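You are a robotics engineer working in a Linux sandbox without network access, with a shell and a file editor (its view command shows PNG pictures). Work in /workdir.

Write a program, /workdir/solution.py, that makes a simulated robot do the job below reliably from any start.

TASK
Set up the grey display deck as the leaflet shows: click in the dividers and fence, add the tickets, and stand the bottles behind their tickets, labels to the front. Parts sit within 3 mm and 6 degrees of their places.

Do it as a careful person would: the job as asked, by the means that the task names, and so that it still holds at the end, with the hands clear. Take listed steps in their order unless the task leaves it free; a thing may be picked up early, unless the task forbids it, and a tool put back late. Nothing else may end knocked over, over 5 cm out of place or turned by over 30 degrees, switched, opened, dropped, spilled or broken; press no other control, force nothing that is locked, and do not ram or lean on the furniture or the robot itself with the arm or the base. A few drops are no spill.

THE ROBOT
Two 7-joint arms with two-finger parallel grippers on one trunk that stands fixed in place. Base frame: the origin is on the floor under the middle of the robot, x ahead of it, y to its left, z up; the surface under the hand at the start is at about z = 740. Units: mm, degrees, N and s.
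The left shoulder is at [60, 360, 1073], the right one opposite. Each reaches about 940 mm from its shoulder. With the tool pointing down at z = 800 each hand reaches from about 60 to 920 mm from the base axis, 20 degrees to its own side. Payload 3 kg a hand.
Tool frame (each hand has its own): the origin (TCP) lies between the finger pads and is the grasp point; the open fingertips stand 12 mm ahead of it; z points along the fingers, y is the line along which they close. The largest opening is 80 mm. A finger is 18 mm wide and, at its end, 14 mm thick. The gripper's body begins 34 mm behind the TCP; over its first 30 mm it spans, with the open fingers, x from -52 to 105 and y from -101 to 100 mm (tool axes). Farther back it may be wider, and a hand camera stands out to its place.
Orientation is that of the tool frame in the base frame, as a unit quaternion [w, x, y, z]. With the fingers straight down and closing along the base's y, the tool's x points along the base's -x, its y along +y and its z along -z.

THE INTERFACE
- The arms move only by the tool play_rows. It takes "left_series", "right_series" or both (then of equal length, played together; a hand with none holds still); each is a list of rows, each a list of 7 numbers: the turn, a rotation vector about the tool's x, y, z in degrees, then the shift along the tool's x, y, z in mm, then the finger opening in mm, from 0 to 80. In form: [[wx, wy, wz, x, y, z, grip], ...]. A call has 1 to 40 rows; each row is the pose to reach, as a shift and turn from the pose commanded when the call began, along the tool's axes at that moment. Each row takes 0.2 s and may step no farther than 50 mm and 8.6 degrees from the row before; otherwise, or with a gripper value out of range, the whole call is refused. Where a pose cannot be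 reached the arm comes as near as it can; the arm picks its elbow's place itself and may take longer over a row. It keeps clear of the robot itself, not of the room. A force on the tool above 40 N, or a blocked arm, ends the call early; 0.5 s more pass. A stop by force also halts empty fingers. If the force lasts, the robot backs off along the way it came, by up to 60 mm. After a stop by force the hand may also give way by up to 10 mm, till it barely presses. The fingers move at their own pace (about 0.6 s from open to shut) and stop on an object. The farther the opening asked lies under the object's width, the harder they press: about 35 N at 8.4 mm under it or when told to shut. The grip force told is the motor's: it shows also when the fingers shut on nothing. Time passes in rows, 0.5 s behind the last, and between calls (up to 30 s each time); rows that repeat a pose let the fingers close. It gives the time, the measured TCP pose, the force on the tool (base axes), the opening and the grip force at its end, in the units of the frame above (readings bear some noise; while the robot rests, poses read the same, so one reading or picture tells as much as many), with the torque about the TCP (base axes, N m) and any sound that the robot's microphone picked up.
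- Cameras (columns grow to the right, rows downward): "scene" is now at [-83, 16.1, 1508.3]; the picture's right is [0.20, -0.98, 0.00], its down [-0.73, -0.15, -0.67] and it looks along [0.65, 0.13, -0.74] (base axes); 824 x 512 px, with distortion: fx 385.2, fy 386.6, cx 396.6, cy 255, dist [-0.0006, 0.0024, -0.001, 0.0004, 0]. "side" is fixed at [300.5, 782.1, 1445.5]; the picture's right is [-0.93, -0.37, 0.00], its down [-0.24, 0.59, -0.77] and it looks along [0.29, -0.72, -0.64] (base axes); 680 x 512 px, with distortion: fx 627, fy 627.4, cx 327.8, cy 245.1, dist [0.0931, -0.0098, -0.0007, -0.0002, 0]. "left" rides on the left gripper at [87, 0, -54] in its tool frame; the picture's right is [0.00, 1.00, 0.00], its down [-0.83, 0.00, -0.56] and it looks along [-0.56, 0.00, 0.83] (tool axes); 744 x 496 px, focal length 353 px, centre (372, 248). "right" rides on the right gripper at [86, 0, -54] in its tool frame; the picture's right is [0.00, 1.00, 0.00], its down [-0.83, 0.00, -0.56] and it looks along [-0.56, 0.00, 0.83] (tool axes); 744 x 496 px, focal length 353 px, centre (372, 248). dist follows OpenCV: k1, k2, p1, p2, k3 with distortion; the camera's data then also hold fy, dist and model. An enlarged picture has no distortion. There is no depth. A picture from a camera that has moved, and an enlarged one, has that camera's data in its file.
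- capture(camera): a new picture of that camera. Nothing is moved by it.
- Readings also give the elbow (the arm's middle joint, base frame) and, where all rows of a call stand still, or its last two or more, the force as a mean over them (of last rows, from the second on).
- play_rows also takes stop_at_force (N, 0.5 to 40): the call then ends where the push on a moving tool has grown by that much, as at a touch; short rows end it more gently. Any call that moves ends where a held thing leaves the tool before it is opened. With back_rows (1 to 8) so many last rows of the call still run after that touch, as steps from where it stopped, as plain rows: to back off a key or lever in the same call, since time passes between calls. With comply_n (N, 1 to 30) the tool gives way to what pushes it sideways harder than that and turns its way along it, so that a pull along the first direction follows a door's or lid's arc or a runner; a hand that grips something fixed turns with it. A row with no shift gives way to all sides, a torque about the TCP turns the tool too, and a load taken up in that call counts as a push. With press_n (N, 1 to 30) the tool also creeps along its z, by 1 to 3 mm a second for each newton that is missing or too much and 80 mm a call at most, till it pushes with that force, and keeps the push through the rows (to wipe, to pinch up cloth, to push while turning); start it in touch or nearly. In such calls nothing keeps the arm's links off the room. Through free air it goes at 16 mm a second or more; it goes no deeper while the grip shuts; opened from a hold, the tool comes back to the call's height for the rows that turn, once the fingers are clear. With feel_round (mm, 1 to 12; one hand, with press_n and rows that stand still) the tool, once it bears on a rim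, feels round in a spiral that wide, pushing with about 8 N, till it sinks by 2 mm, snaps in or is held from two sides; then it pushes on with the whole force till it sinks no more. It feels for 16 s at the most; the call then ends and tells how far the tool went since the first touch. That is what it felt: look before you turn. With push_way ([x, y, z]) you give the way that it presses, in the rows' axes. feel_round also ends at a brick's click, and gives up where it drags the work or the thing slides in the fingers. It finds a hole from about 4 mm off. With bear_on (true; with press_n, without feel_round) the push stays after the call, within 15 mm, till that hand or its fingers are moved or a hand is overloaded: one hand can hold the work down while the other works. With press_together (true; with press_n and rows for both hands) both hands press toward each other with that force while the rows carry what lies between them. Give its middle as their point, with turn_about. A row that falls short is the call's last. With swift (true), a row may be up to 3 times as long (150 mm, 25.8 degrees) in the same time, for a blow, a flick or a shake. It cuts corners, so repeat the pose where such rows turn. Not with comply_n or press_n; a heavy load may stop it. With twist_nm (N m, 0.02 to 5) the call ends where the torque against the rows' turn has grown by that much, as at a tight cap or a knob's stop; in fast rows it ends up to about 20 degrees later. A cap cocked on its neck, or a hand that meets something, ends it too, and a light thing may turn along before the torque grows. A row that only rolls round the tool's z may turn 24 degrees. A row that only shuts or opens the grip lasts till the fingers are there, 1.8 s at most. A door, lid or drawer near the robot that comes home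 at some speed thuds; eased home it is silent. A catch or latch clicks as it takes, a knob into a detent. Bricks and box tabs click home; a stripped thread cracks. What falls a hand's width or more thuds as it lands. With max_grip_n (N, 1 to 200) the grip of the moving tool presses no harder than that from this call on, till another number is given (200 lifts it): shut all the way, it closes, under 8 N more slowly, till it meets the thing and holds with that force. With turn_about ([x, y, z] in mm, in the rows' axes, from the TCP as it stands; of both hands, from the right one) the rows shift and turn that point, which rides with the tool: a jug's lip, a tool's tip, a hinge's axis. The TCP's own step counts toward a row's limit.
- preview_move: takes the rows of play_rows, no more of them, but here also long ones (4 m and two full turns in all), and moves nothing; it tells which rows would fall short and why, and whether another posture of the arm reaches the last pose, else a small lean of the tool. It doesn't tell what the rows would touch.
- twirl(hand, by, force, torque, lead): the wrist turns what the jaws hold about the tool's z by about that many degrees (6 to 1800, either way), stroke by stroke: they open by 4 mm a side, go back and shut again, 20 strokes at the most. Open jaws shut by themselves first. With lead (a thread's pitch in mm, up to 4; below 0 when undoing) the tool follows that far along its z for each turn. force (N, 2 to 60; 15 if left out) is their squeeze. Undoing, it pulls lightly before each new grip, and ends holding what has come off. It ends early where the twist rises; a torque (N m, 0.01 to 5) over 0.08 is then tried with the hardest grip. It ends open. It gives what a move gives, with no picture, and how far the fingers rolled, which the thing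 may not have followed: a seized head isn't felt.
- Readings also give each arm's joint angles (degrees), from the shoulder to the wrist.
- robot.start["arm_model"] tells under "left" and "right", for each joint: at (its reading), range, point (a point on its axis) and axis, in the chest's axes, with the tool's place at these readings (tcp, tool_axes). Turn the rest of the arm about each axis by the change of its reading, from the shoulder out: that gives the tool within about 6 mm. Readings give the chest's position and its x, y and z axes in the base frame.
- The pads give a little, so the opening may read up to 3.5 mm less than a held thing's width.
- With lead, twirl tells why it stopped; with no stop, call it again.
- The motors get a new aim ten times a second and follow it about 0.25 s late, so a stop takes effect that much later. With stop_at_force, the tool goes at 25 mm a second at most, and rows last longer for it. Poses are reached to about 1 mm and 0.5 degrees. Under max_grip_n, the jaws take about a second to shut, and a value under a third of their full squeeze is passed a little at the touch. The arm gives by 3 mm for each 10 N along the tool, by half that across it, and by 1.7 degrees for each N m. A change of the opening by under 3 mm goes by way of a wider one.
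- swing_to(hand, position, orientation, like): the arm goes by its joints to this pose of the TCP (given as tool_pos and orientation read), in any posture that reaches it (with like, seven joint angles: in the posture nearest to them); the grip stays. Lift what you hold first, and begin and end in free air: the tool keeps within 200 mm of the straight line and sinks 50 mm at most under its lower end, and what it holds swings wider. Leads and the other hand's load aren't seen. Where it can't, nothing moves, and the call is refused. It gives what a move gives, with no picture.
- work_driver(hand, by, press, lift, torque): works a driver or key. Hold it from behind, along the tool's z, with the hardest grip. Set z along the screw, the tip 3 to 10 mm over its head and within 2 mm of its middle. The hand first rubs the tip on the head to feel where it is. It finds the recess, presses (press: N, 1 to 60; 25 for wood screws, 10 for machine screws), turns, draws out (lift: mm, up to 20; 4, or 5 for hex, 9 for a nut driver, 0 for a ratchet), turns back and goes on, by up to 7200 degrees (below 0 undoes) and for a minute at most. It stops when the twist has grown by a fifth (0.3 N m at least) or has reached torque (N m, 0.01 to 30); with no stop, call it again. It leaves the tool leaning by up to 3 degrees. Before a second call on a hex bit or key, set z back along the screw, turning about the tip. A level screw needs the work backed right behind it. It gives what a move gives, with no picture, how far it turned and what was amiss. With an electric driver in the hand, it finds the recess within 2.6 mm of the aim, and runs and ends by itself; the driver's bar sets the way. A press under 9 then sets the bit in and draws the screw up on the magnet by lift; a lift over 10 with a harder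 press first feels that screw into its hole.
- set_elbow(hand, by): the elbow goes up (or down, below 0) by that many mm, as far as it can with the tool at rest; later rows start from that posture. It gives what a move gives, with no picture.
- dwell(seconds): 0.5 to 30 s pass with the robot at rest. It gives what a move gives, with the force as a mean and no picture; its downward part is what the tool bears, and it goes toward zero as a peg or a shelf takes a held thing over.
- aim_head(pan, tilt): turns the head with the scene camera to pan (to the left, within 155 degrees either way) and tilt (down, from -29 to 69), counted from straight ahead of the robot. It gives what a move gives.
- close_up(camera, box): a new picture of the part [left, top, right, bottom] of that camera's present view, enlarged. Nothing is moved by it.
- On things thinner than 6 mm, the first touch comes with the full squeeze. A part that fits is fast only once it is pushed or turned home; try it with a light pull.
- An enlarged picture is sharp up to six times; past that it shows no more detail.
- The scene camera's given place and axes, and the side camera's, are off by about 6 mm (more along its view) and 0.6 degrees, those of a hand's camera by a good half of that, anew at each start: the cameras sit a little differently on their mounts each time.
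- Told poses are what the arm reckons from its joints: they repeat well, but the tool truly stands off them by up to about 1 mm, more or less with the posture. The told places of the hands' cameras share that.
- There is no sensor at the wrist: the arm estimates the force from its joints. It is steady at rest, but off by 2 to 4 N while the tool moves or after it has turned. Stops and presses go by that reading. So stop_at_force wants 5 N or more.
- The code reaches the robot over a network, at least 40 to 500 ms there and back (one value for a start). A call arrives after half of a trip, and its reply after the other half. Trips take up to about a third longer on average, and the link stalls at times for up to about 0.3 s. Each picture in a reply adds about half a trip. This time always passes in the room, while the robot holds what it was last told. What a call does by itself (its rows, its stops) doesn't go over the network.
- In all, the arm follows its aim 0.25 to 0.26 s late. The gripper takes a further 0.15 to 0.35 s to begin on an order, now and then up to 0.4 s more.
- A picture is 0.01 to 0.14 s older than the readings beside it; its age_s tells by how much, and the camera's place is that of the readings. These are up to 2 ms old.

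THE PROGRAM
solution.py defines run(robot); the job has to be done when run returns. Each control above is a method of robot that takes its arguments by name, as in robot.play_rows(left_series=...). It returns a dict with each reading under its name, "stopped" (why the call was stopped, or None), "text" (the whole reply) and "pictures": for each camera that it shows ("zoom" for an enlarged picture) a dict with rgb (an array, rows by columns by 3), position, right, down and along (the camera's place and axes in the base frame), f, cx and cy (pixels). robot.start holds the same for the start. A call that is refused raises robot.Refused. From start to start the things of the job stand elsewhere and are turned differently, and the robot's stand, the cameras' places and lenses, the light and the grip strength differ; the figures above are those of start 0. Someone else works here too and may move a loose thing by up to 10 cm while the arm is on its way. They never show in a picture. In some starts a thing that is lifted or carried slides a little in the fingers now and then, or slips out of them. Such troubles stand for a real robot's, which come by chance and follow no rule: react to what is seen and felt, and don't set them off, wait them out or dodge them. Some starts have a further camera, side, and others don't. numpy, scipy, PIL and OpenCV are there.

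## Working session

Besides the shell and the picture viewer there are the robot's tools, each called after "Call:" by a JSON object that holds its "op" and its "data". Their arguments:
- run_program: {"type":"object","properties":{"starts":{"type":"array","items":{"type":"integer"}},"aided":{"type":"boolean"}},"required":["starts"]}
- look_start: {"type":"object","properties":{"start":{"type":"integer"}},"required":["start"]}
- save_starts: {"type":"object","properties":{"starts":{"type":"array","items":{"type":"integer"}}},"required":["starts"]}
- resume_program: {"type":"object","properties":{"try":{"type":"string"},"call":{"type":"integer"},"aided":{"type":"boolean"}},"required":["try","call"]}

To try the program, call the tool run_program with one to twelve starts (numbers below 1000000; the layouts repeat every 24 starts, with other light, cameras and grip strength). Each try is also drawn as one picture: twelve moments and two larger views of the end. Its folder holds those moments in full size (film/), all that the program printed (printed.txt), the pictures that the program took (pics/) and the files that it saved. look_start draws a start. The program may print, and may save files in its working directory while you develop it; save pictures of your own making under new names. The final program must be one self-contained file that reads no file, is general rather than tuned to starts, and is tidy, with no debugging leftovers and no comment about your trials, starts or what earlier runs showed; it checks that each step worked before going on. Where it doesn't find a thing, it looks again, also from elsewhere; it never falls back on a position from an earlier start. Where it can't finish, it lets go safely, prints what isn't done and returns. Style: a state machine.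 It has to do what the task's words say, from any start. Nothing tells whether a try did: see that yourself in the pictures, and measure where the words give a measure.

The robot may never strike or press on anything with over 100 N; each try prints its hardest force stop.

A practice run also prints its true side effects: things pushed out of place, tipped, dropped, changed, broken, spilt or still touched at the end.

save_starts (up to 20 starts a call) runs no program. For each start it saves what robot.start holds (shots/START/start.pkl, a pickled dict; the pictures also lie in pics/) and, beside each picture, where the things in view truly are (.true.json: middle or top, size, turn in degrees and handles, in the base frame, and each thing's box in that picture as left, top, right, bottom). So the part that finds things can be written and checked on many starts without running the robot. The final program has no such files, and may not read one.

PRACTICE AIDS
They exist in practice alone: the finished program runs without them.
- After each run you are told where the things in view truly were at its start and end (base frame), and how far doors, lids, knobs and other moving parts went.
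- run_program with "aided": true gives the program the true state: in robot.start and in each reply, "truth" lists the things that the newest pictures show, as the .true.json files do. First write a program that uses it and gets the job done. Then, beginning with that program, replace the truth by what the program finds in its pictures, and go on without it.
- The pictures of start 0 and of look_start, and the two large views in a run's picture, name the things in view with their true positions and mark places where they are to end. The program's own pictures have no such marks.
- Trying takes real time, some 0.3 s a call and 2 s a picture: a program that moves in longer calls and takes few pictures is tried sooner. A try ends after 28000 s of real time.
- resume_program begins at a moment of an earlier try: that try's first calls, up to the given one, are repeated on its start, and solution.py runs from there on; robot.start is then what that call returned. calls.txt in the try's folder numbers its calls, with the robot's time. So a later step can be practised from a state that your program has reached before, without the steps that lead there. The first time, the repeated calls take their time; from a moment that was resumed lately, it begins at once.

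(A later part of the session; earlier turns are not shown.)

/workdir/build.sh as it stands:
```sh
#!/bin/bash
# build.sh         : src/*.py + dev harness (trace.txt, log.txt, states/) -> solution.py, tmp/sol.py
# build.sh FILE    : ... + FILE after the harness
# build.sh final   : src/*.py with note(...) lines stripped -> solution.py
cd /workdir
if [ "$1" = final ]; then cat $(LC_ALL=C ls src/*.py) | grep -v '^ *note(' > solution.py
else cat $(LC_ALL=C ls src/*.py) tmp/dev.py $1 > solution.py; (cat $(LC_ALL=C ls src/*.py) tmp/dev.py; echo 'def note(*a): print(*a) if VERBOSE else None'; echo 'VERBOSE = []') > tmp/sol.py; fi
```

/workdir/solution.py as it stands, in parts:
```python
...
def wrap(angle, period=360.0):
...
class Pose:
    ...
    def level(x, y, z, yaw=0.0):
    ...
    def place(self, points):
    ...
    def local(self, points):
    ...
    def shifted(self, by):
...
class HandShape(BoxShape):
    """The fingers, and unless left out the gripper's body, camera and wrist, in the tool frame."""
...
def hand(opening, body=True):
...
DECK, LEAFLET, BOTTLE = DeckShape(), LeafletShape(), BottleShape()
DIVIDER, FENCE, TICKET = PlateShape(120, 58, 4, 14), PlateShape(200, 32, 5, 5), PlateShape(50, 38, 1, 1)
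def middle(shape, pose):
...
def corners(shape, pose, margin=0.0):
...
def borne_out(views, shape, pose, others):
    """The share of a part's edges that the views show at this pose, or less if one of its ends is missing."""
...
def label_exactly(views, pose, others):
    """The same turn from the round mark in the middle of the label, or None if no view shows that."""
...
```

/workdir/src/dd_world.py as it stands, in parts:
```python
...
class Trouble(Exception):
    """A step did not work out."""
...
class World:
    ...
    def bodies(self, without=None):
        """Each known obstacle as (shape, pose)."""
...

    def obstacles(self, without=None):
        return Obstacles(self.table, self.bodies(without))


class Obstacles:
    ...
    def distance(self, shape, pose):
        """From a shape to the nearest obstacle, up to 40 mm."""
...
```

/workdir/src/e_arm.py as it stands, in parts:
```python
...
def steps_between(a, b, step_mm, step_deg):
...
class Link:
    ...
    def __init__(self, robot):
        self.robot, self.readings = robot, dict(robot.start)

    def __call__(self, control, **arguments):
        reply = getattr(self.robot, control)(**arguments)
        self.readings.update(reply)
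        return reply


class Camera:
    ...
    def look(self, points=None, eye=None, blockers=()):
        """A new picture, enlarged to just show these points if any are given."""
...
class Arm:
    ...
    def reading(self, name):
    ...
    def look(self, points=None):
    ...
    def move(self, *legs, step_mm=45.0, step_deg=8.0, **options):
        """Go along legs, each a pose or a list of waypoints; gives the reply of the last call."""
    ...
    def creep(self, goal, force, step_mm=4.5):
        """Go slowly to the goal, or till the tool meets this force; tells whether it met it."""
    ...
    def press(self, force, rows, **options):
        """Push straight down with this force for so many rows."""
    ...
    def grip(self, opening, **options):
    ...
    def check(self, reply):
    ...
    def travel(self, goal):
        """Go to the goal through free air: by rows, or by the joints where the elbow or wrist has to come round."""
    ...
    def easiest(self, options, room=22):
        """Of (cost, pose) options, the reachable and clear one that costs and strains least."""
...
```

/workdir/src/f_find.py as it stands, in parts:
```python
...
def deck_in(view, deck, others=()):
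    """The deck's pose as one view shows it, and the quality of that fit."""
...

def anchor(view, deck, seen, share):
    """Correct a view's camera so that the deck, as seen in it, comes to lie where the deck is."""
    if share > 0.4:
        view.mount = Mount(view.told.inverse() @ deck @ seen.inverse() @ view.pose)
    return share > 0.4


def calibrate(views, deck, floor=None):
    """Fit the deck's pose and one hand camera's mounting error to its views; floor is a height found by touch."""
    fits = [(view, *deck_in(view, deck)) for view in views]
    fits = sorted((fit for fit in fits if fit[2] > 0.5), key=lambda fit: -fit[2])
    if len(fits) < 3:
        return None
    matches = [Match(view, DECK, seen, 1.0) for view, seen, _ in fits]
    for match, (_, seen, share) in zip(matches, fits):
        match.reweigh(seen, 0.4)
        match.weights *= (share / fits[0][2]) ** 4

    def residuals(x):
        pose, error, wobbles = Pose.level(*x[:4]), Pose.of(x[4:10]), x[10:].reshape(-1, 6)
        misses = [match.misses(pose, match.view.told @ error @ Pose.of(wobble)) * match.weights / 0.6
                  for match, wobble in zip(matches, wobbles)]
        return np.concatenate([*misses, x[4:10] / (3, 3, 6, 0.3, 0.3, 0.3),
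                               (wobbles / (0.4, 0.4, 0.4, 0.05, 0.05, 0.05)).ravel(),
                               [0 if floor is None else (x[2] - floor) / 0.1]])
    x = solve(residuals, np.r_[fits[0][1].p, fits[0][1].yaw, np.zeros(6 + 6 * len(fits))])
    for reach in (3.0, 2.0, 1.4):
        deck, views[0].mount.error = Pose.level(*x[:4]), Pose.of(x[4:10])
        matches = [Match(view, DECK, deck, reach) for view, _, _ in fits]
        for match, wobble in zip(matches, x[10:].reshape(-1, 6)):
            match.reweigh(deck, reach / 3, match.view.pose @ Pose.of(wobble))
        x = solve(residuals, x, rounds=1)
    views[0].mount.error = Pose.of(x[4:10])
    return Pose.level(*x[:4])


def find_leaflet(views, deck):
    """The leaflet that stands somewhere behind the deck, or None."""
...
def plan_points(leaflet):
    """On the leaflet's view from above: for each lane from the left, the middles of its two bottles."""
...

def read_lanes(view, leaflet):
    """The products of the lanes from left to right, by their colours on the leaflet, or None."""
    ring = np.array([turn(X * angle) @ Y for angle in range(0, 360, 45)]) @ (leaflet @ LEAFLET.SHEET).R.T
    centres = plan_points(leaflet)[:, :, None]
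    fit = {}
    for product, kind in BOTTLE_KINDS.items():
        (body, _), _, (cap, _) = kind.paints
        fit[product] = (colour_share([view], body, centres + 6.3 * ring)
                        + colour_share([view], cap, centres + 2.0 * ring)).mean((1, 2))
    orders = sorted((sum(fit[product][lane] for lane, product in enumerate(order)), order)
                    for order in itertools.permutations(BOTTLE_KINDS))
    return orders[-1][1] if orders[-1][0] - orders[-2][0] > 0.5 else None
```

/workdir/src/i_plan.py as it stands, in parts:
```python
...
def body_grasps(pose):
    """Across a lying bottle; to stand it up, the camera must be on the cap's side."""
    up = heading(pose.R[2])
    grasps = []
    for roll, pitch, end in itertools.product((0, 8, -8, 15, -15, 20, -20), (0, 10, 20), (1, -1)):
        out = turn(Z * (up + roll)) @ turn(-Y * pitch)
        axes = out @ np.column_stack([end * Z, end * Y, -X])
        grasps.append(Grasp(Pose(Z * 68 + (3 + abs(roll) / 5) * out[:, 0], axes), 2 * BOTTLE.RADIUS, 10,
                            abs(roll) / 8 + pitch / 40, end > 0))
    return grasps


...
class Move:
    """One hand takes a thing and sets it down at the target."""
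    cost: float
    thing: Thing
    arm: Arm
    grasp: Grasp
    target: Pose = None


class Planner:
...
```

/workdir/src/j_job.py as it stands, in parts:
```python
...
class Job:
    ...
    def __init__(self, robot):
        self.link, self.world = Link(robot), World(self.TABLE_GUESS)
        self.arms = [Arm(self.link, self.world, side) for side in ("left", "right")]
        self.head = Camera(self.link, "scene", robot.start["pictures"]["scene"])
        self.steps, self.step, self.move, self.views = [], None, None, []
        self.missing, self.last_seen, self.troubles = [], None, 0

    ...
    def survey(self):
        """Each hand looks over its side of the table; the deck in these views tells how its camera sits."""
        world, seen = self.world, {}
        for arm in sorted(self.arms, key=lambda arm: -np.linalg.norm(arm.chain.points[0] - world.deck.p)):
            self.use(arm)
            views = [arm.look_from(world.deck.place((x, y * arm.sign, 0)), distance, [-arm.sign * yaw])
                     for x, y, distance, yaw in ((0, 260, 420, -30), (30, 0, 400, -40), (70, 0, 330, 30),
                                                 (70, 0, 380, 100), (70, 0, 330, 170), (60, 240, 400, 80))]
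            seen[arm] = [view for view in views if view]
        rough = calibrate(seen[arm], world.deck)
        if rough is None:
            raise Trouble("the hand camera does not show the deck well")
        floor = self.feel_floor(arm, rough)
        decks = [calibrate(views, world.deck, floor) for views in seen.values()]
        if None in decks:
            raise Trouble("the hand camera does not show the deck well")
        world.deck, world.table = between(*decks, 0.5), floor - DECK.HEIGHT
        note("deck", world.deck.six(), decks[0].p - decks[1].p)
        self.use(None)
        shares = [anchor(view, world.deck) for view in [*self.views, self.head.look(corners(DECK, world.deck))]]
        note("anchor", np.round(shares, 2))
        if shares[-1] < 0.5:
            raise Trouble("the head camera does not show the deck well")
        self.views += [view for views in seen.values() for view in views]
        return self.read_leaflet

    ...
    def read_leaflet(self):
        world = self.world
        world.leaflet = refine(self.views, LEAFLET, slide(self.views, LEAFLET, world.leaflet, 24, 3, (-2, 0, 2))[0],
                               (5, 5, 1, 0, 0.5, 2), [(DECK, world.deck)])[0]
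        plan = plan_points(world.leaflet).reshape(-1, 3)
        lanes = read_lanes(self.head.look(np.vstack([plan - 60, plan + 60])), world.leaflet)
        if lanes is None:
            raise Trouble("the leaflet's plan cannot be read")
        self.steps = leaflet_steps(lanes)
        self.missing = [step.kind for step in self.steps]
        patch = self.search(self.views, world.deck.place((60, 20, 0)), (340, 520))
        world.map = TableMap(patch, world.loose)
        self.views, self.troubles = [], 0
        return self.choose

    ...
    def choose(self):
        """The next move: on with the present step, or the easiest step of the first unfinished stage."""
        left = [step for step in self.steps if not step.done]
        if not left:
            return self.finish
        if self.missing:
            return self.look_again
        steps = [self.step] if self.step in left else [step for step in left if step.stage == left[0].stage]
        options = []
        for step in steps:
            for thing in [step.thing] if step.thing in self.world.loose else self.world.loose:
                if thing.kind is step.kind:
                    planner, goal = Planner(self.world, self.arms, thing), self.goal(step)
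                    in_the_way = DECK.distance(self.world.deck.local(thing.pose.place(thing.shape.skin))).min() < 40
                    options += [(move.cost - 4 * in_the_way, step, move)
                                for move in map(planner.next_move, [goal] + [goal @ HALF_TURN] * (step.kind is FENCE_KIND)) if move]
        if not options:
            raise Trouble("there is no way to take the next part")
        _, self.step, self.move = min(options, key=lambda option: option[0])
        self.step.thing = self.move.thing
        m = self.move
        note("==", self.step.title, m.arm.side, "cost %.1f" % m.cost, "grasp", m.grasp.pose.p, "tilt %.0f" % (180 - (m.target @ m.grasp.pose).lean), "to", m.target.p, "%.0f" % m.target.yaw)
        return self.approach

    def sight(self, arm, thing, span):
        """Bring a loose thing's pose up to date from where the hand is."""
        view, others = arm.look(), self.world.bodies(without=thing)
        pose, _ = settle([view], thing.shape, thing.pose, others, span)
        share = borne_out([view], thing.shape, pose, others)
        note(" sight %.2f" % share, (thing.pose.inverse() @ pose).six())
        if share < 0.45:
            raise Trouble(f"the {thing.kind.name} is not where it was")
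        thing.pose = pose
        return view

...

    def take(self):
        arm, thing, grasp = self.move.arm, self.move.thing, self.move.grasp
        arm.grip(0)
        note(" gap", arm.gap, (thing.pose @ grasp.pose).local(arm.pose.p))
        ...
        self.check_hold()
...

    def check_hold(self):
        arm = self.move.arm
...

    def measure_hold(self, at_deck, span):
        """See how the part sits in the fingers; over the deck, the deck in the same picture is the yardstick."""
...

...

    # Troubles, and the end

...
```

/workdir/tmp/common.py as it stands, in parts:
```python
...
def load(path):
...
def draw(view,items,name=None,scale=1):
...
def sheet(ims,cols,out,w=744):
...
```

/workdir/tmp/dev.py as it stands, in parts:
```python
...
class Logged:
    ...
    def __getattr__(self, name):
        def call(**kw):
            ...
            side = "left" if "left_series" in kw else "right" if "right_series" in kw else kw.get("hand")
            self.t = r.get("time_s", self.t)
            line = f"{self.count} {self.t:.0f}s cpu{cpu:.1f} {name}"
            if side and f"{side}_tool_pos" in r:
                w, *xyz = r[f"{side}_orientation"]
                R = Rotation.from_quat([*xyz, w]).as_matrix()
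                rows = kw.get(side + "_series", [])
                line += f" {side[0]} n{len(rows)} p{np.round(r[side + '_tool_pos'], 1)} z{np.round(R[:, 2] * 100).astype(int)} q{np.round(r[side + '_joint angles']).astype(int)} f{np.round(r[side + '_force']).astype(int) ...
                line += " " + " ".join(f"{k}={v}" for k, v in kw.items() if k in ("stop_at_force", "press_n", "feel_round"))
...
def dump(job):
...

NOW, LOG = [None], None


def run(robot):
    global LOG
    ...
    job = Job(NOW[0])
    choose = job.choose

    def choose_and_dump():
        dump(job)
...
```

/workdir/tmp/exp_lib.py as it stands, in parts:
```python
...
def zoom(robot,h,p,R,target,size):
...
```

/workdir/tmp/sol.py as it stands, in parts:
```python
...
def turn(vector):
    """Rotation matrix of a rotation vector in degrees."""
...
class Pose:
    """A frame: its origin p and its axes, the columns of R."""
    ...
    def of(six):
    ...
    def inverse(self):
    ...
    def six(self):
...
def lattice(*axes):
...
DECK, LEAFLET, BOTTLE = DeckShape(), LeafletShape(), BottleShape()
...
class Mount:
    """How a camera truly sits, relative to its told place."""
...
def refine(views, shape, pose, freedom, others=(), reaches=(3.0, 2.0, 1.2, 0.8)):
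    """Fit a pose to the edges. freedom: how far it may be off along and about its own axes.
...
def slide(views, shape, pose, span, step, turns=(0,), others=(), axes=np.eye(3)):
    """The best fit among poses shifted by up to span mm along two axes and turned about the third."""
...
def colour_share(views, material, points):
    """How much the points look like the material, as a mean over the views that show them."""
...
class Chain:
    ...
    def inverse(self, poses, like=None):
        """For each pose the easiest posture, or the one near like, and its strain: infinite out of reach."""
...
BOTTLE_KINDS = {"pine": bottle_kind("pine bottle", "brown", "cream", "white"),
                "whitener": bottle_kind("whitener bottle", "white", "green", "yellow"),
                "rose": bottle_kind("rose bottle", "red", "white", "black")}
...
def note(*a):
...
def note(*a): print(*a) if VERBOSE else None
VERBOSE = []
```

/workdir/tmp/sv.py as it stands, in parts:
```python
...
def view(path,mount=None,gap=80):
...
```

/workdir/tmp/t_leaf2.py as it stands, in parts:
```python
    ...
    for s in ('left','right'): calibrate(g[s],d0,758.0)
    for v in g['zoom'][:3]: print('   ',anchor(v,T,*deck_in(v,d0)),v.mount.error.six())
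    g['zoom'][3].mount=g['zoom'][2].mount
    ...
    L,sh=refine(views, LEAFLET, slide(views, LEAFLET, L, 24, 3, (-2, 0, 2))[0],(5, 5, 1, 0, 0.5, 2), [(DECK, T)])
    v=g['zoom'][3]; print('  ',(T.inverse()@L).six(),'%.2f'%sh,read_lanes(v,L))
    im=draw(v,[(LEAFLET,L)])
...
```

View /workdir/tmp/m1.png

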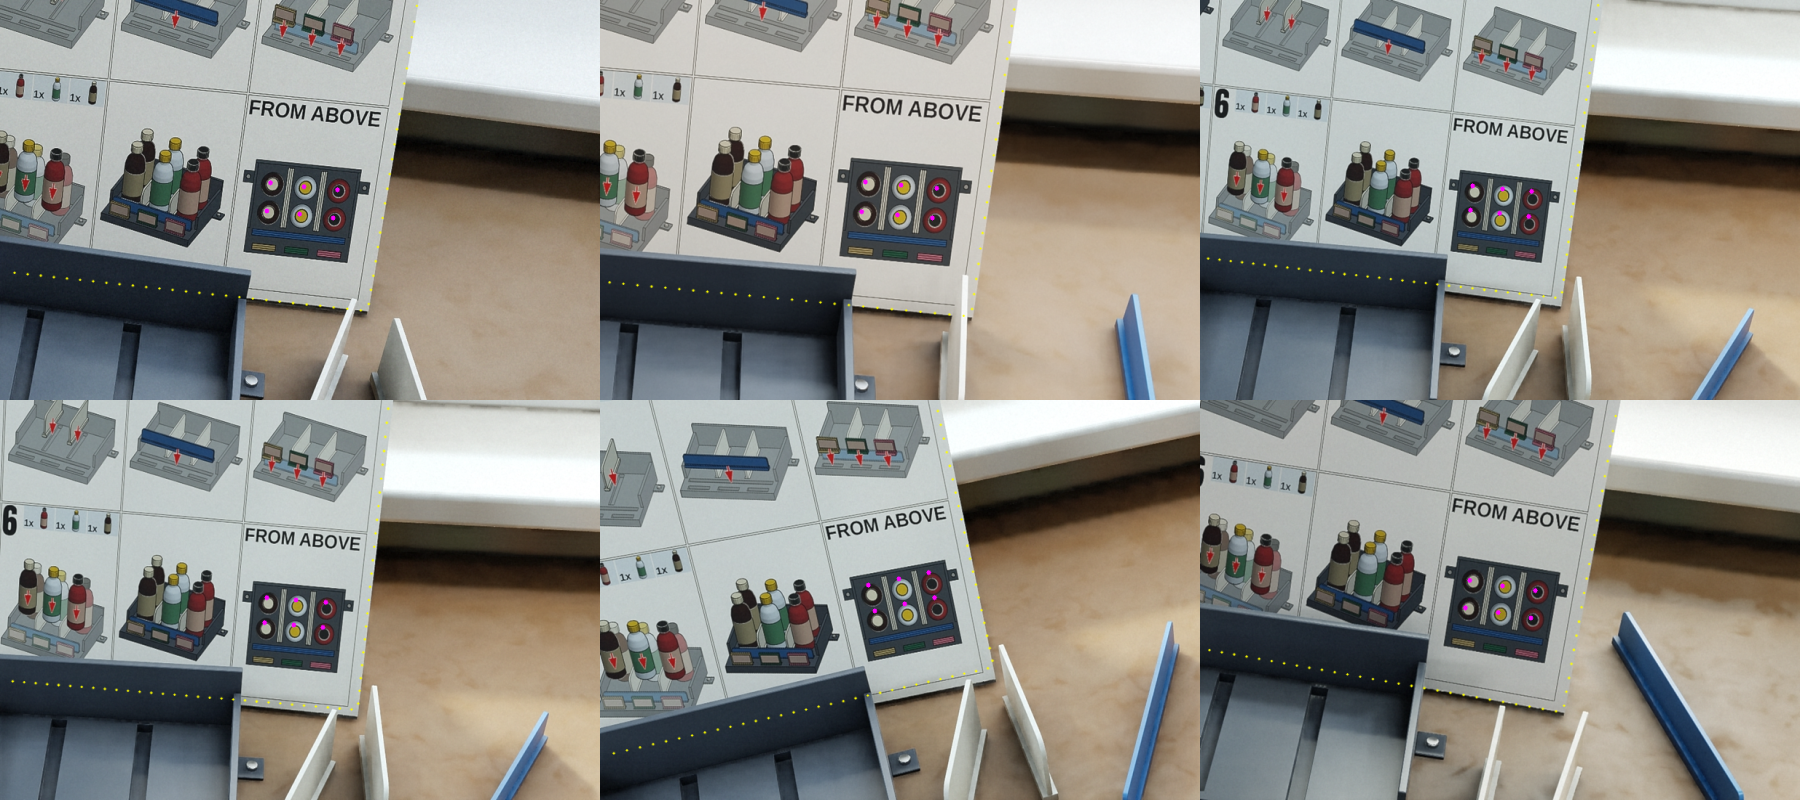

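```bash
cd /workdir; python - <<'EOF'
p='/workdir/src/f_find.py'; s=open(p).read()
a=s.index("def read_lanes(")
s=s[:a]+'''def read_lanes(view, leaflet):
    """The products of the lanes from left to right, by their colours on the leaflet, or None."""
    axes = (leaflet @ LEAFLET.SHEET).R
    ring = np.array([turn(X * angle) @ Y for angle in range(0, 360, 45)]) @ axes.T
    shifts = lattice([0], np.arange(-9, 9.1, 1.5), np.arange(-9, 9.1, 1.5)) @ axes.T
    centres = plan_points(leaflet)[:, None, :, None] + shifts[:, None, None]
    fit = {}
    for product, kind in BOTTLE_KINDS.items():
        (body, _), _, (cap, _) = kind.paints
        fit[product] = (colour_share([view], body, centres + 6.3 * ring)
                        + colour_share([view], cap, centres + 2.0 * ring)).mean((2, 3))
    orders = sorted((sum(fit[product][lane] for lane, product in enumerate(order)).max(), order)
                    for order in itertools.permutations(BOTTLE_KINDS))
    note("lanes", orders[-1], orders[-2])
    return orders[-1][1] if orders[-1][0] - orders[-2][0] > 0.5 else None


'''
open(p,'w').write(s)
p='/workdir/tmp/t_leaf2.py'; s=open(p).read()
s=s.replace("ims=[]","ims=[]; VERBOSE.append(1)").replace("for v in g['zoom'][:3]: print('   ',anchor(v,T,*deck_in(v,d0)),v.mount.error.six())","for v in g['zoom'][:3]: anchor(v,T,*deck_in(v,d0))")
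s=s.replace("v=g['zoom'][3];","v=g['zoom'][3]; print(read_lanes(v,L)); L=find_leaflet(views,T);")
open(p,'w').write(s)
EOF
./build.sh; cd tmp; time python t_leaf2.py
```

```text
_start0 first [227.92   5.84 -19.32  -0.     0.28   2.4 ]
lanes (np.float64(5.458606788888574), ('pine', 'whitener', 'rose')) (np.float64(2.5689546974608675), ('rose', 'whitener', 'pine'))
('pine', 'whitener', 'rose')
lanes (np.float64(5.325659501366317), ('pine', 'whitener', 'rose')) (np.float64(2.5988904032856226), ('rose', 'whitener', 'pine'))
   [230.22   2.96 -16.8    0.    -0.05   2.54] 0.76 ('pine', 'whitener', 'rose')
_start1 first [248.01   6.41 -17.18  -0.    -0.28  -1.51]
lanes (np.float64(5.689889196306467), ('pine', 'whitener', 'rose')) (np.float64(2.443099041469395), ('rose', 'whitener', 'pine'))
('pine', 'whitener', 'rose')
lanes (np.float64(5.688657697290182), ('pine', 'whitener', 'rose')) (np.float64(2.4429525102023035), ('rose', 'whitener', 'pine'))
   [229.22   7.87 -15.83  -0.    -0.    -1.01] 0.83 ('pine', 'whitener', 'rose')
_start2 first [267.24  -3.81 -17.61  -0.    -0.09  -0.19]
lanes (np.float64(5.240003312937915), ('pine', 'whitener', 'rose')) (np.float64(2.408421589032514), ('rose', 'whitener', 'pine'))
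('pine', 'whitener', 'rose')
lanes (np.float64(5.327283421996981), ('pine', 'whitener', 'rose')) (np.float64(2.443383703008294), ('rose', 'whitener', 'pine'))
   [229.66  -0.8  -16.09   0.01   0.34  -3.46] 0.59 ('pine', 'whitener', 'rose')
_start2 first [267.22  -3.63 -17.99   0.     0.04  -0.79]
lanes (np.float64(5.562820352613926), ('pine', 'whitener', 'rose')) (np.float64(2.4033665522001684), ('rose', 'whitener', 'pine'))
('pine', 'whitener', 'rose')
lanes (np.float64(5.202426202595234), ('pine', 'whitener', 'rose')) (np.float64(2.5833596976008266), ('rose', 'whitener', 'pine'))
   [229.38  -1.75 -16.52   0.01   0.33  -3.27] 0.54 ('pine', 'whitener', 'rose')
_start2 first [267.52  -2.07 -17.95  -0.    -0.02  -0.74]
lanes (np.float64(5.310552976094186), ('pine', 'whitener', 'rose')) (np.float64(2.3745830364059657), ('rose', 'whitener', 'pine'))
('pine', 'whitener', 'rose')
lanes (np.float64(5.386584242805839), ('pine', 'whitener', 'rose')) (np.float64(2.4855992142111063), ('rose', 'whitener', 'pine'))
   [229.8   -1.   -16.87   0.01   0.32  -3.46] 0.43 ('pine', 'whitener', 'rose')
_start3 first [213.38  -7.29 -16.78  -0.01  -0.27  -2.84]
lanes (np.float64(5.223385007213437), ('pine', 'whitener', 'rose')) (np.float64(2.668903987854719), ('rose', 'whitener', 'pine'))
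('pine', 'whitener', 'rose')
lanes (np.float64(5.238869622349739), ('pine', 'whitener', 'rose')) (np.float64(2.67237282730639), ('rose', 'whitener', 'pine'))
   [211.71  -7.52 -16.26   0.     0.23  -2.7 ] 0.87 ('pine', 'whitener', 'rose')
real	1m29.734s
user	1m34.007s
sys	0m2.302s
```

```bash
cd /workdir; for s in 0 1; do grep -E "==.*bottle.*757|==.*bottle.*758|hold|aim|set |inspect" runs/014_start$s/log.txt | awk '/==.*bottle/{p=1} p' | awk '/==/{n=0} {n++} n<=6' | cut -c1-110 | cut -d' ' -f3- ; done | grep -A5 whitener | head -34
```

```text
== the back whitener bottle left cost 0.4 grasp [  0.   0. 137.] tilt 0 to [729.1  50.3 757.7] -180
  hold 0.78 [-0.2  0.9 -0.3  0.  -0.4  1. ] [0.78, 0.72]
  hold 0.74 [-1.8  0.4 -0.2 -0.2  0.6  0.7] [np.float64(0.54), 0.66]
  aim [-0.7 -0.5  2.6] [0.1 0.1 0. ]
  set False -0.0 [0.9 1.2 0.4]
  inspect 0.90 0.74 [2.  0.4 0.  0.  0.  0. ] -2.0
--
== the front whitener bottle right cost 0.6 grasp [  0.   0. 137.] tilt 0 to [672.1  50.2 757.7] -180
== the front whitener bottle right cost 0.6 grasp [  0.   0. 137.] tilt 0 to [672.1  50.2 757.7] -180
  hold 0.84 [ 0.5 -0.4  0.5  0.1  0.3  1.3] [0.81, 0.8]
  hold 0.78 [ 1.5 -0.5  0.4  0.  -0.6  0. ] [0.8, 0.6]
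  aim [0.1 0.1 3.6] [0.1 0.  0.1]
  set False 1.0 [-1.7  0.9  2.5]
  inspect 0.91 0.85 [-2.4  0.2  0.   0.   0.   0. ] 0.0
--
== the back whitener bottle right cost 0.8 grasp [  0.   0. 137.] tilt 0 to [729.    0.7 758.1] -180
  hold 0.76 [ 0.3 -1.6  0.8 -0.4  0.2 -3. ] [0.68, 0.86]
  hold 0.67 [ 0.7 -0.2 -0.3 -0.2 -0.2  0.7] [0.69, 0.63]
  aim [-1.2  0.5  3.4] [-0.1  0.3  0.1]
  set False 0.4 [0.  0.9 1.2]
  inspect 0.93 0.77 [-2.   1.2  0.   0.   0.   0. ] -1.0
--
== the front whitener bottle left cost 0.3 grasp [  0.   0. 137.] tilt 0 to [672.    0.6 758.1] -180
  hold 0.80 [ 0.8 -0.7  0.3 -0.3 -0.  -0.3] [0.82, 0.69]
  hold 0.79 [-0.4 -0.6 -1.1 -0.1 -0.4 -1. ] [0.88, 0.64]
  aim [-0.1  0.2  2.8] [-0.1  0.1  0.1]
  set False -0.4 [ 0.5 -0.4  0.8]
  inspect 0.92 0.72 [-1.2  0.7  0.   0.   0.   0. ] 1.0
```

```bash
cd /workdir; cat runs/014_start*/trace.txt | grep -o "| .*" | sed 's/[0-9.]\+/N/g' | sort | uniq -c | sort -rn | head -12 | cut -c1-220; grep -h "SHORT\|REFUSED" runs/014_start*/trace.txt | cut -c1-200 | head; grep -h -c swing_to runs/014_start*/trace.txt; grep -n -B3 -A8 "sight 0.31" runs/014_start0/trace.txt | cut -c1-150 | head -8
```

```text
    869 | 
     95 | stops so far: N
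     10 | heard: pop
      8 | heard: snap
      7 | stopped in row N (right hand): the force on the tool changed by as much as was asked; the commanded pose now lies on the row's line, as far along as the tool got
      5 | the right tool went since the first touch: [-N, -N, -N] heard: snap stopped in row N (right hand): it sank and bears again, or is held from two sides; the commanded pose is now the measured one
      5 | heard: snap stopped in row N (right hand): the force on the tool changed by as much as was asked; the commanded pose now lies on the row's line, as far along as the tool got
      1 | the left wrist leant on something, up to N N stops so far: N stopped in row N (left hand): the arm was blocked; the commanded pose is now the measured one
      1 | stopped in row N (left hand): the held thing left the tool; the commanded pose is now the measured one
      1 | stopped in row N (left hand): the force on the tool changed by as much as was asked; the commanded pose now lies on the row's line, as far along as the tool got
22
18
13
32
513-349 563s cpu0.4 swing_to r n0 p[448.1 114.8 952.8] z[   1    0 -100] q[  37   19   15  112   -7   50 -173] f[-3  2 -2] gap 41.4  | stops so far: 1
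514-350 564s cpu0.0 play_rows r n1 p[448.2 114.7 952.9] z[   0    0 -100] q[  37   19   15  112   -6   50 -174] f[-4  2 -2] gap 41.4  | stops so far: 
515-351 564s cpu0.0 capture right
516:    #  sight 0.31 [ 6.5 -6.7 -0.   0.   0.   0. ]
517-    # approach: the whitener bottle is not where it was
518-352 565s cpu0.1 play_rows r n1 p[448.3 114.6 952.9] z[   0    0 -100] q[  37   19   15  112   -6   50 -174] f[-4  2 -2] gap 41.4  | stops so far: 
519-353 566s cpu0.0 play_rows r n4 p[448.5 115.6 992.3] z[   0    0 -100] q[  36   16   16  110   -5   55 -174] f[-3  2 -3] gap 41.4  | stops so far: 
520-354 573s cpu0.4 play_rows r n30 p[ 367.3 -540.1 1112. ] z[   0    0 -100] q[-15 -37 -13 147  -8  70 -42] f[-1  0 -1] gap 41.4  | stops so far: 1
```

```bash
cd /workdir; grep -l "leant on" runs/014_start*/trace.txt;  grep -h -B7 -A4 "leant on" runs/014_start*/trace.txt | cut -c1-280; grep -h "went since" runs/014_start*/trace.txt | cut -c100-220; grep -A16 "^351 " runs/014_start0/log.txt | grep -E "guess|sight|==" | cut -c1-120; grep -B12 "^349 " runs/014_start0/trace.txt | cut -c1-140
```

```text
runs/014_start0/trace.txt
297 476s cpu0.0 play_rows l n7 p[448.7  97.  833.4] z[-22  98   0] q[ 44  60   6  81 -38 126 -18] f[-4  4 -5] gap 46.2  | 
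298 476s cpu0.0 capture left
    #   hold 0.64 [ 7.3  1.9 -4.1  1.8 -6.3 -0. ] [0.61]
299 477s cpu0.1 play_rows l n3 p[448.7  97.  817.9] z[-22  97  11] q[ 46  67   5  74 -39 132 -20] f[-3  4 -6] gap 46.2  | 
300 478s cpu0.0 play_rows l n4 p[449.1  96.7 810.4] z[-22  97  11] q[ 46  68   5  73 -39 131 -19] f[-1  2 -1] gap 46.2 stop_at_force=8 | 
    #   set False -1.3 [-0.7  1.8 -1.2]
301 480s cpu0.0 play_rows l n1 p[449.2  96.7 810.4] z[-22  97  11] q[ 46  68   5  73 -39 131 -19] f[0 2 1] gap 58.2  | 
302 482s cpu0.0 play_rows l n4 p[458.6  52.2 807.3] z[-23  97  11] q[ 50  78   3  55 -40 139 -26] f[-1  2  0] gap 58.2  | the left wrist leant on something, up to 14 N stops so far: 1 stopped in row 4 (left hand): the arm was blocked; the commanded pose is now the measured one
    # == the front rose bottle right cost 0.2 grasp [  0.   0. 137.] tilt 0 to [672.2 -20.5 757.7] -180
303 484s cpu0.8 play_rows l n5 p[458.8  52.7 907.8] z[-23  97  11] q[ 50  62   4  68 -41 141 -27] f[ 0  1 -1] gap 58.2  | stops so far: 1
304 488s cpu0.0 swing_to l n0 p[ 369.6  540.  1109.7] z[   0    0 -100] q[-39 -36   8 147   5  69 -55] f[ 2 -3  1] gap 58.2  | stops so far: 1
305 488s cpu0.0 play_rows l n1 p[ 370.   539.8 1109.5] z[   0    0 -100] q[-39 -36   8 147   5  69 -55] f[ 3 -4  1] gap 58.2  | stops so far: 1
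[3 2 1] gap 3.5 press_n=18 feel_round=3 | the right tool went since the first touch: [-2.4, -0.4, -7.6] heard: snap stopp
[-1  1  2] gap 3.5 press_n=18 feel_round=3 | the right tool went since the first touch: [-1.6, -0.8, -7.5] heard: snap st
] f[ 0 -1  1] gap 3.1 press_n=18 feel_round=3 | the right tool went since the first touch: [-1.0, -0.2, -0.8] heard: snap
] f[-1  0  3] gap 3.1 press_n=18 feel_round=3 | the right tool went since the first touch: [-2.3, -0.1, -4.6] heard: snap
] f[-2 -2  3] gap 3.1 press_n=18 feel_round=3 | the right tool went since the first touch: [-2.6, -0.7, -7.1] heard: snap
351 564s  sight 0.31 [ 6.5 -6.7 -0.   0.   0.   0. ]
364 592s   guess whitener bottle 0.49 0.84 [462. 119. 811.]
364 592s == the front whitener bottle right cost 0.6 grasp [  0.   0. 137.] tilt 0 to [672.1  50.2 757.7] -180
367 605s  sight 0.74 [-0.6  0.   0.2  0.   0.  -3. ]
369 606s  sight 0.80 [0.1 0.  0.2 0.  0.  3. ]
388 633s == the front pine bottle left cost 3.0 grasp [ 2.6 -1.3 68.5] tilt 80 to [582.9 310.1 739.7] 72
340 546s cpu0.0 play_rows l n4 p[449.  115.5 835. ] z[-87 -34 -35] q[  8  42   9 105  31  95  24] f[3 2 2] gap 45.8  | stops so far: 1
341 546s cpu0.0 capture left
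    #   hold 0.86 [-14.    6.6   1.5   2.9   5.5  -0. ] [0.83]
342 547s cpu0.1 play_rows l n3 p[457.2 118.8 815. ] z[-83 -34 -44] q[  9  41   8 106  30  88  23] f[1 1 2] gap 45.8  | stops so far: 1
343 548s cpu0.0 play_rows l n1 p[457.  119.4 816.2] z[-83 -32 -45] q[  9  41   8 106  29  88  23] f[2 0 1] gap 45.8  | stops so far: 1
344 549s cpu0.0 play_rows l n1 p[457.  118.5 814.6] z[-83 -33 -44] q[  9  41   8 106  30  88  23] f[1 2 2] gap 45.8  | stops so far: 1
345 550s cpu0.0 play_rows l n4 p[457.7 119.  809.8] z[-83 -33 -44] q[  9  42   8 106  30  88  22] f[-1 -1  3] gap 45.8 stop_at_force=8 | sto
    #   set False 0.6 [-0.7 -1.   3.2]
346 552s cpu0.0 play_rows l n1 p[457.8 119.  810. ] z[-83 -33 -44] q[  9  42   8 106  30  88  22] f[-1 -2 -1] gap 57.8  | stops so far: 1
347 554s cpu0.0 play_rows l n4 p[494.2 133.5 827.9] z[-83 -33 -44] q[ 8 44  8 99 28 94 24] f[ 0  0 -1] gap 57.8  | stops so far: 1
    # == the front whitener bottle right cost 0.6 grasp [  0.   0. 137.] tilt 0 to [672.1  50.2 757.7] -180
348 558s cpu0.8 play_rows l n16 p[ 369.5  539.3 1110.7] z[   0    0 -100] q[-18 -37 -10 147  -6  69 -44] f[ 2 -2 -4] gap 57.8  | stops so fa
349 563s cpu0.4 swing_to r n0 p[448.1 114.8 952.8] z[   1    0 -100] q[  37   19   15  112   -7   50 -173] f[-3  2 -2] gap 41.4  | stops so 
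```

```bash
cd /workdir/tmp; cat > t_h.py <<'EOF'
from sv import *
run='/workdir/runs/014_start2'
st=pickle.load(open(run+'/states/150.pkl','rb')); D=Pose.of(st['deck']); print(st['deck'],st['mounts'])
zs=sorted(glob.glob(run+'/pics/*zoom.json'))
ims=[]
for f in zs[10:24]:
    v=view(f[:-5],Mount(Pose.of(st['mounts'][0])))
    d,s=refine([v],DECK,slide([v],DECK,D,8,1)[0],(5,5,0,0,0,0.2))
    print(v.name,'f %.0f'%v.f,v.told.p,'%.2f'%s,(D.inverse()@d).six())
    ims.append(draw(v,[(DECK,D)],v.name))
sheet([ims[0],ims[4],ims[5],ims[-1]],2,'m1.png')
EOF
python t_h.py
```

```text
[640.25 100.13 758.49   0.     0.     0.08] [array([  4.51,   1.52, -17.65,   0.48,   0.01,   0.13]), array([ 1.  ,  1.06, -4.81, -0.18,  0.  , -0.09]), array([ 3.49, -1.04, -0.49,  0.47, -0.06,  0.21])]
150_zoom f 1964 [ -84.3  -29.  1506.4] 0.98 [ 0. -0.  0.  0.  0.  0.]
151_zoom f 1966 [ -84.3  -29.  1506.4] 0.95 [ 0.02 -0.06  0.    0.    0.    0.  ]
164_zoom f 1965 [ -84.3  -29.  1506.4] 0.85 [ 0.01 -0.03  0.    0.    0.    0.  ]
170_zoom f 1965 [ -84.3  -29.  1506.4] 0.85 [-0.   -0.07  0.    0.    0.   -0.01]
191_zoom f 1964 [ -84.3  -29.  1506.4] 0.75 [ 0.11 -0.1   0.    0.    0.    0.  ]
197_zoom f 1964 [ -84.3  -29.  1506.4] 0.74 [ 0.09 -0.05  0.    0.    0.   -0.  ]
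208_zoom f 1973 [ -84.3  -29.  1506.4] 0.75 [ 0.11 -0.02  0.    0.    0.    0.  ]
211_zoom f 1964 [ -84.3  -29.  1506.4] 0.73 [ 0.09 -0.02  0.    0.    0.   -0.02]
221_zoom f 1964 [ -84.3  -29.  1506.4] 0.74 [ 0.05 -0.02  0.    0.    0.   -0.  ]
226_zoom f 1971 [ -84.3  -29.  1506.4] 0.72 [ 0.06  0.03  0.    0.    0.   -0.01]
235_zoom f 1964 [ -84.3  -29.  1506.4] 0.73 [ 0.14 -0.1   0.    0.    0.    0.01]
240_zoom f 1950 [ -84.3  -29.  1506.4] 0.71 [ 0.09 -0.03  0.    0.    0.   -0.  ]
259_zoom f 1964 [ -84.3  -29.  1506.4] 0.64 [ 0.01 -0.01  0.    0.    0.   -0.01]
262_zoom f 1964 [ -84.3  -29.  1506.4] 0.63 [ 0.09  0.02  0.    0.    0.   -0.02]
```

```bash
cd /workdir; python - <<'EOF'
p='/workdir/src/j_job.py'; s=open(p).read()
a=s.index("    def measure_hold("); b=s.index("    # Troubles, and the end")
s=s[:a]+'''    def look_at_deck(self, arm, thing, pose):
        """Pictures of a part at the deck from the hand and the head, in the arm's own reckoning, which is a
        little off: the deck in the hand's picture tells by how much, and so where the arm has to aim."""
        world, near = self.world, arm.look()
        others = world.bodies(without=thing)[1:] + [(thing.shape, pose)]
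        deck, share = refine([near], DECK, world.deck, (2, 2, 0.7, 0.15, 0.15, 0.3), others, (3, 2, 1.2, 0.8))
        note("  deck %.2f" % share, (world.deck.inverse() @ deck).six())
        if share < 0.4:
            raise Trouble("the hand camera does not show the deck well")
        shift = deck @ world.deck.inverse()
        far = self.head.look(corners(thing.shape, pose, 20), blockers=[(hand(arm.gap), arm.pose)])
        far.mount = Mount(far.told.inverse() @ shift @ far.pose)
        self.aim = shift @ self.move.target
        return [near, far]

    def measure_hold(self):
        """See how the part sits in the fingers; it counts as having slid only if that fits clearly better."""
        self.check_hold()
        arm = self.move.arm
        shape, tool, others = arm.held.shape, arm.pose, self.world.bodies(without=arm.held)
        meant = tool @ arm.hold
        views = self.look_at_deck(arm, arm.held, meant)
        pose = refine(views, shape, meant, (2, 1, 1, 0, 0, 0.3 * (shape is not BOTTLE)), others)[0]
        share = borne_out(views, shape, pose, others)
        note("  kept %.2f" % share, (meant.inverse() @ pose).six(), TRUE(arm.held, self.move.target @ self.aim.inverse() @ pose))
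        slid = slide(views, shape, meant, 12, 1.5, range(-12, 13, 3), others, tool.R.T[[0, 2, 1]])[0]
        slid = refine(views, shape, slid, np.abs(np.array([[3, 0.7, 2], [0.7, 3, 0.5]]) @ arm.hold.R).ravel(), others)[0]
        slid_share = borne_out(views, shape, slid, others)
        note("  slid %.2f" % slid_share, (meant.inverse() @ slid).six(), TRUE(arm.held, self.move.target @ self.aim.inverse() @ slid))
        if slid_share > share + 0.06:
            pose, share = slid, slid_share
        if share < 0.45:
            raise Trouble(f"the {arm.held.kind.name} does not sit well in the fingers")
        if shape is BOTTLE:
            turned = label_exactly(views, pose, others)
            note("  label", turned)
            if turned is None:
                raise Trouble("the label is not to be seen")
            pose = pose @ Pose(R=turn(Z * turned))
        arm.hold = tool.inverse() @ pose

    def bring(self, height):
        """Put the held part so high over its aim, as exactly as the arm's readings allow."""
        arm, pose = self.move.arm, self.aim.shifted(Z * height)
        for _ in range(3):
            arm.check(arm.move(pose @ arm.hold.inverse(), step_mm=25))
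            if steps_between(arm.pose @ arm.hold, pose, 0.6, 0.35) < 1:
                break

    def carry(self):
        arm, target = self.move.arm, self.move.target
        self.aim = target
        if not self.world.on_deck(target):
            arm.travel(target.shifted(Z * 26) @ arm.hold.inverse())
            return self.set_down
        if arm.held.shape is DIVIDER:     # the head has to see it from the side
            shown = arm.easiest([(abs(abs(yaw) - 55) / 30, target @ Pose.level(x, 0, 72, yaw) @ arm.hold.inverse())
                                 for yaw in (35, 55, 75, -35, -55, -75) for x in (30, 60)], room=8)
            if shown is not None:
                arm.travel(shown)
                self.measure_hold()
        rise = {BOTTLE: (-8, 0, 64), DIVIDER: (-8, 0, 40)}.get(arm.held.shape, (0, 0, 26))
        arm.travel(target.shifted(self.world.deck.R @ rise) @ arm.hold.inverse())
        if arm.held.shape is not DIVIDER:
            self.measure_hold()
        return self.align

    def align(self):
        sunk = self.world.deck.p[2] - self.move.target.p[2]
        self.bring(sunk + 5)
        self.measure_hold()
        self.bring(sunk + 3)
        note("  aim", (self.aim.inverse() @ self.move.arm.pose @ self.move.arm.hold).six())
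        return self.set_down if self.move.thing.shape is BOTTLE else self.insert

    def height_left(self):
        arm = self.move.arm
        return (arm.pose @ arm.hold).p[2] - self.aim.p[2]

    def insert(self):
        """Lower a plate's foot into its slot, feeling for the slot if it bears on the rim, and push."""
        arm, self.link.clicked = self.move.arm, False
        met = arm.creep(arm.pose.shifted(-Z * self.height_left()), 9, 2.5)
        note("  lowered", met, "%.1f" % self.height_left(), arm.reading("force"), self.link.clicked)
        if self.height_left() > 5.5 and not self.link.clicked:
            reply = arm.press(18, 4, feel_round=3)
            note("  felt", "%.1f" % self.height_left(), reply["text"].split("first touch")[-1][:24])
        arm.press(22, 9)
        note("  pressed", "%.1f" % self.height_left(), arm.reading("force"), self.link.clicked)
        if self.height_left() > 5.5 and not self.link.clicked:
            raise Trouble(f"the {arm.held.kind.name} did not go into its slot")
        return self.release

    def set_down(self):
        arm = self.move.arm
        if self.height_left() > 14:
            self.bring(12)
        met = arm.creep(arm.pose.shifted(-Z * (self.height_left() + 1)), 8, 2.0)
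        note("  set", met, "%.1f" % self.height_left(), arm.reading("force"))
        self.check_hold()
        return self.release

    def release(self):
        arm, thing, grasp = self.move.arm, self.move.thing, self.move.grasp
        thing.pose, arm.held = self.move.target, None
        arm.grip(grasp.width + grasp.slack)
        arm.check(arm.move(arm.pose @ Pose(-Z * 45), step_mm=30))
        if not self.world.on_deck(thing.pose):
            self.move = None
            return self.choose
        return self.inspect if thing.shape is BOTTLE or self.link.clicked else self.push_home

    def push_home(self):
        """Press on the plate's top edge with the shut fingers; where they stop tells whether it is down."""
        arm, shape = self.move.arm, self.move.thing.shape
        tips = Pose(self.aim.place(Z * shape.height), arm.pose.R)
        tips = tips.shifted(tips.p - tips.place(Z * HandShape.TIP + 0 * X) + Z * 9 * abs(tips.R[2, 0]))
        arm.opening = 0.0
        arm.check(arm.move(tips.shifted(Z * 30), tips.shifted(Z * 9), step_mm=20))
        for force in (15, 30):
            arm.press(force, 9)
            proud = arm.pose.p[2] - tips.p[2]
            note("  pushed", "%.1f" % proud, arm.reading("force"), self.link.clicked)
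            if proud < 1.5 and (self.link.clicked or shape is TICKET):
                break
        arm.move(tips.shifted(Z * 45), step_mm=20)
        if abs(proud) > 2.2:
            raise Trouble(f"the {self.move.thing.kind.name} is not down in its slot")
        return self.inspect

    def inspect(self):
        """See that the part is in its place."""
        arm, thing, world = self.move.arm, self.move.thing, self.world
        others, over = world.bodies(without=thing), arm.pose
        if thing.shape is BOTTLE:
            arm.check(arm.move(over.shifted(world.deck.R @ (-110, 0, 0))))
        views = self.look_at_deck(arm, thing, self.aim)
        pose = self.aim
        if thing.shape is BOTTLE:
            pose = slide(views, BOTTLE, pose, 6, 1, others=others)[0]
            note("  alone", (self.aim.inverse() @ refine(views[:1], BOTTLE, pose, (3, 3, 0, 0, 0, 0), others)[0]).p)
            pose = refine(views, BOTTLE, pose, (3, 3, 0, 0, 0, 0), others)[0]
            pose = pose @ Pose(R=turn(Z * (label_exactly(views, pose, others) or 0)))
        share = borne_out(views, thing.shape, pose, others)
        note("  inspect %.2f" % share, (self.aim.inverse() @ pose).six(), TRUE(thing, self.move.target @ self.aim.inverse() @ pose))
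        if share < 0.45:
            raise Trouble(f"the {thing.kind.name} is not in its place")
        if steps_between(self.aim, pose, 1.2, 2.5) > 1 + 0.3 * self.move.nudges:
            self.move.nudges += 1
            return self.nudge(pose, over)
        world.loose.remove(thing)
        world.placed.append(thing)
        self.step.done, self.move, self.troubles = True, None, 0
        return self.choose

    def nudge(self, pose, over):
        """Take a bottle that stands a little off, and set it right."""
        arm, tool = self.move.arm, pose @ self.move.grasp.pose
        arm.check(arm.move(over, tool @ Pose(-Z * 24), step_mm=30))
        if self.move.nudges > 4 or arm.creep(tool, 9):
            raise Trouble(f"the {self.move.thing.kind.name} cannot be set right")
        self.close_on(pose)
        self.bring(2)
        return self.set_down

'''+s[b:]
a=s.index("    def take(self"); b=s.index("    def check_hold")
s=s[:a]+'''    def close_on(self, pose):
        arm, thing, grasp = self.move.arm, self.move.thing, self.move.grasp
        arm.grip(0)
        note(" gap", arm.gap, (pose @ grasp.pose).local(arm.pose.p))
        if not -3 < arm.gap - grasp.width < 1.5:
            raise Trouble(f"the fingers did not close on the {thing.kind.name}")
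        hold, meant = arm.pose.inverse() @ pose, grasp.pose.inverse()
        arm.held, arm.hold = thing, meant.shifted((hold.p - meant.p) * (1, 0, 1))

    def take(self):
        arm = self.move.arm
        self.close_on(self.move.thing.pose)
        arm.check(arm.move(arm.pose.shifted(Z * 30), step_mm=20))
        self.check_hold()
        return self.carry

'''+s[b:]
s=s.replace('''        shares = [anchor(view, world.deck) for view in [*self.views, self.head.look(corners(DECK, world.deck))]]
        note("anchor", np.round(shares, 2))
        if shares[-1] < 0.5:
            raise Trouble("the head camera does not show the deck well")
''','''        view = self.head.look(corners(DECK, world.deck))
        deck, share = deck_in(view, world.deck)
        note("anchor", share)
        if share < 0.5:
            raise Trouble("the head camera does not show the deck well")
        view.mount.error = view.told.inverse() @ world.deck @ deck.inverse() @ view.pose
''')
s=s.replace('''        world.leaflet = refine(self.views, LEAFLET, slide(self.views, LEAFLET, world.leaflet, 24, 3, (-2, 0, 2))[0],
                               (5, 5, 1, 0, 0.5, 2), [(DECK, world.deck)])[0]
''','''        world.leaflet = find_leaflet(self.views, world.deck) or world.leaflet
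''')
s=s.replace("self.missing, self.last_seen, self.troubles = [], None, 0","self.missing, self.last_seen, self.aim, self.troubles = [], None, None, 0")
s=s.replace('''note(" sight %.2f" % share, (thing.pose.inverse() @ pose).six())''','''note(" sight %.2f" % share, (thing.pose.inverse() @ pose).six(), TRUE(thing, pose))''')
s=s.replace("in_the_way = DECK","in_the_way = DECK")
open(p,'w').write(s)

p='/workdir/src/f_find.py'; s=open(p).read()
a=s.index("def anchor("); b=s.index("def calibrate")
s=s[:a]+s[b:]
open(p,'w').write(s)

p='/workdir/src/dd_world.py'; s=open(p).read()
s=s.replace('''    def obstacles(self, without''','''    def on_deck(self, pose):
        return DECK.distance(self.deck.local(pose.p)) < 1

    def obstacles(self, without''')
open(p,'w').write(s)

p='/workdir/src/i_plan.py'; s=open(p).read()
s=s.replace("    target: Pose = None\n","    target: Pose = None\n    nudges: int = 0\n")
s=s.replace("abs(roll) / 8 + pitch / 40, end > 0","abs(roll) / 8 + abs(pitch - 13) / 20, end > 0")
open(p,'w').write(s)

p='/workdir/src/e_arm.py'; s=open(p).read()
s=s.replace('''        self.robot, self.readings = robot, dict(robot.start)
''','''        self.robot, self.readings, self.clicked = robot, dict(robot.start), False
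''').replace('''        self.readings.update(reply)
''','''        self.readings.update(reply)
        self.clicked |= any(line.startswith("heard") and ("snap" in line or "click" in line)
                            for line in reply["text"].splitlines())
''')
open(p,'w').write(s)

p='/workdir/tmp/dev.py'; s=open(p).read()
s=s.replace('''            self.t = r.get("time_s", self.t)
''','''            self.t = r.get("time_s", self.t)
            if r.get("truth") and r.get("pictures"):
                self.truth = [t for t in getattr(self, "truth", []) if self.t - t["t"] < 1.5] + [dict(t, t=self.t) for t in r["truth"]]
                self.truths = getattr(self, "truths", {})
                self.truths[self.count] = r["truth"]
                pickle.dump(self.truths, open("truths.pkl", "wb"))
''')
s=s.replace('''NOW, LOG = [None], None
''','''def TRUE(thing, pose):
    """truth minus estimate: centre (base axes), yaw; true tilt and estimated lean"""
    words = thing.kind.name.split()
    same = [t for t in getattr(NOW[0], "truth", []) if all(w in t["name"] for w in words) and "centre" in t]
    if not same:
        return ""
    c = middle(thing.shape, pose)
    t = min(same[::-1], key=lambda t: np.linalg.norm(t["centre"] - c))
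    yaw = wrap(t["yaw"] - pose.yaw - (90 if thing.shape in (BOTTLE, DIVIDER) else 0), 180 if thing.shape is FENCE else 360)
    return f"TRUE d{np.array(t['centre']) - c} yaw {yaw:.0f} tilt {t['tilt']}/{pose.lean:.1f}"


NOW, LOG = [None], None
''')
s=s.replace("    choose = job.choose\n","    choose = job.choose\n    job.PATIENCE = int(open('/workdir/tmp/patience.txt').read())\n")
open(p,'w').write(s)
EOF
echo 1 > tmp/patience.txt; ./build.sh; python -m pyflakes solution.py 2>&1 | head
```

```text
python3.13: No module named pyflakes
```

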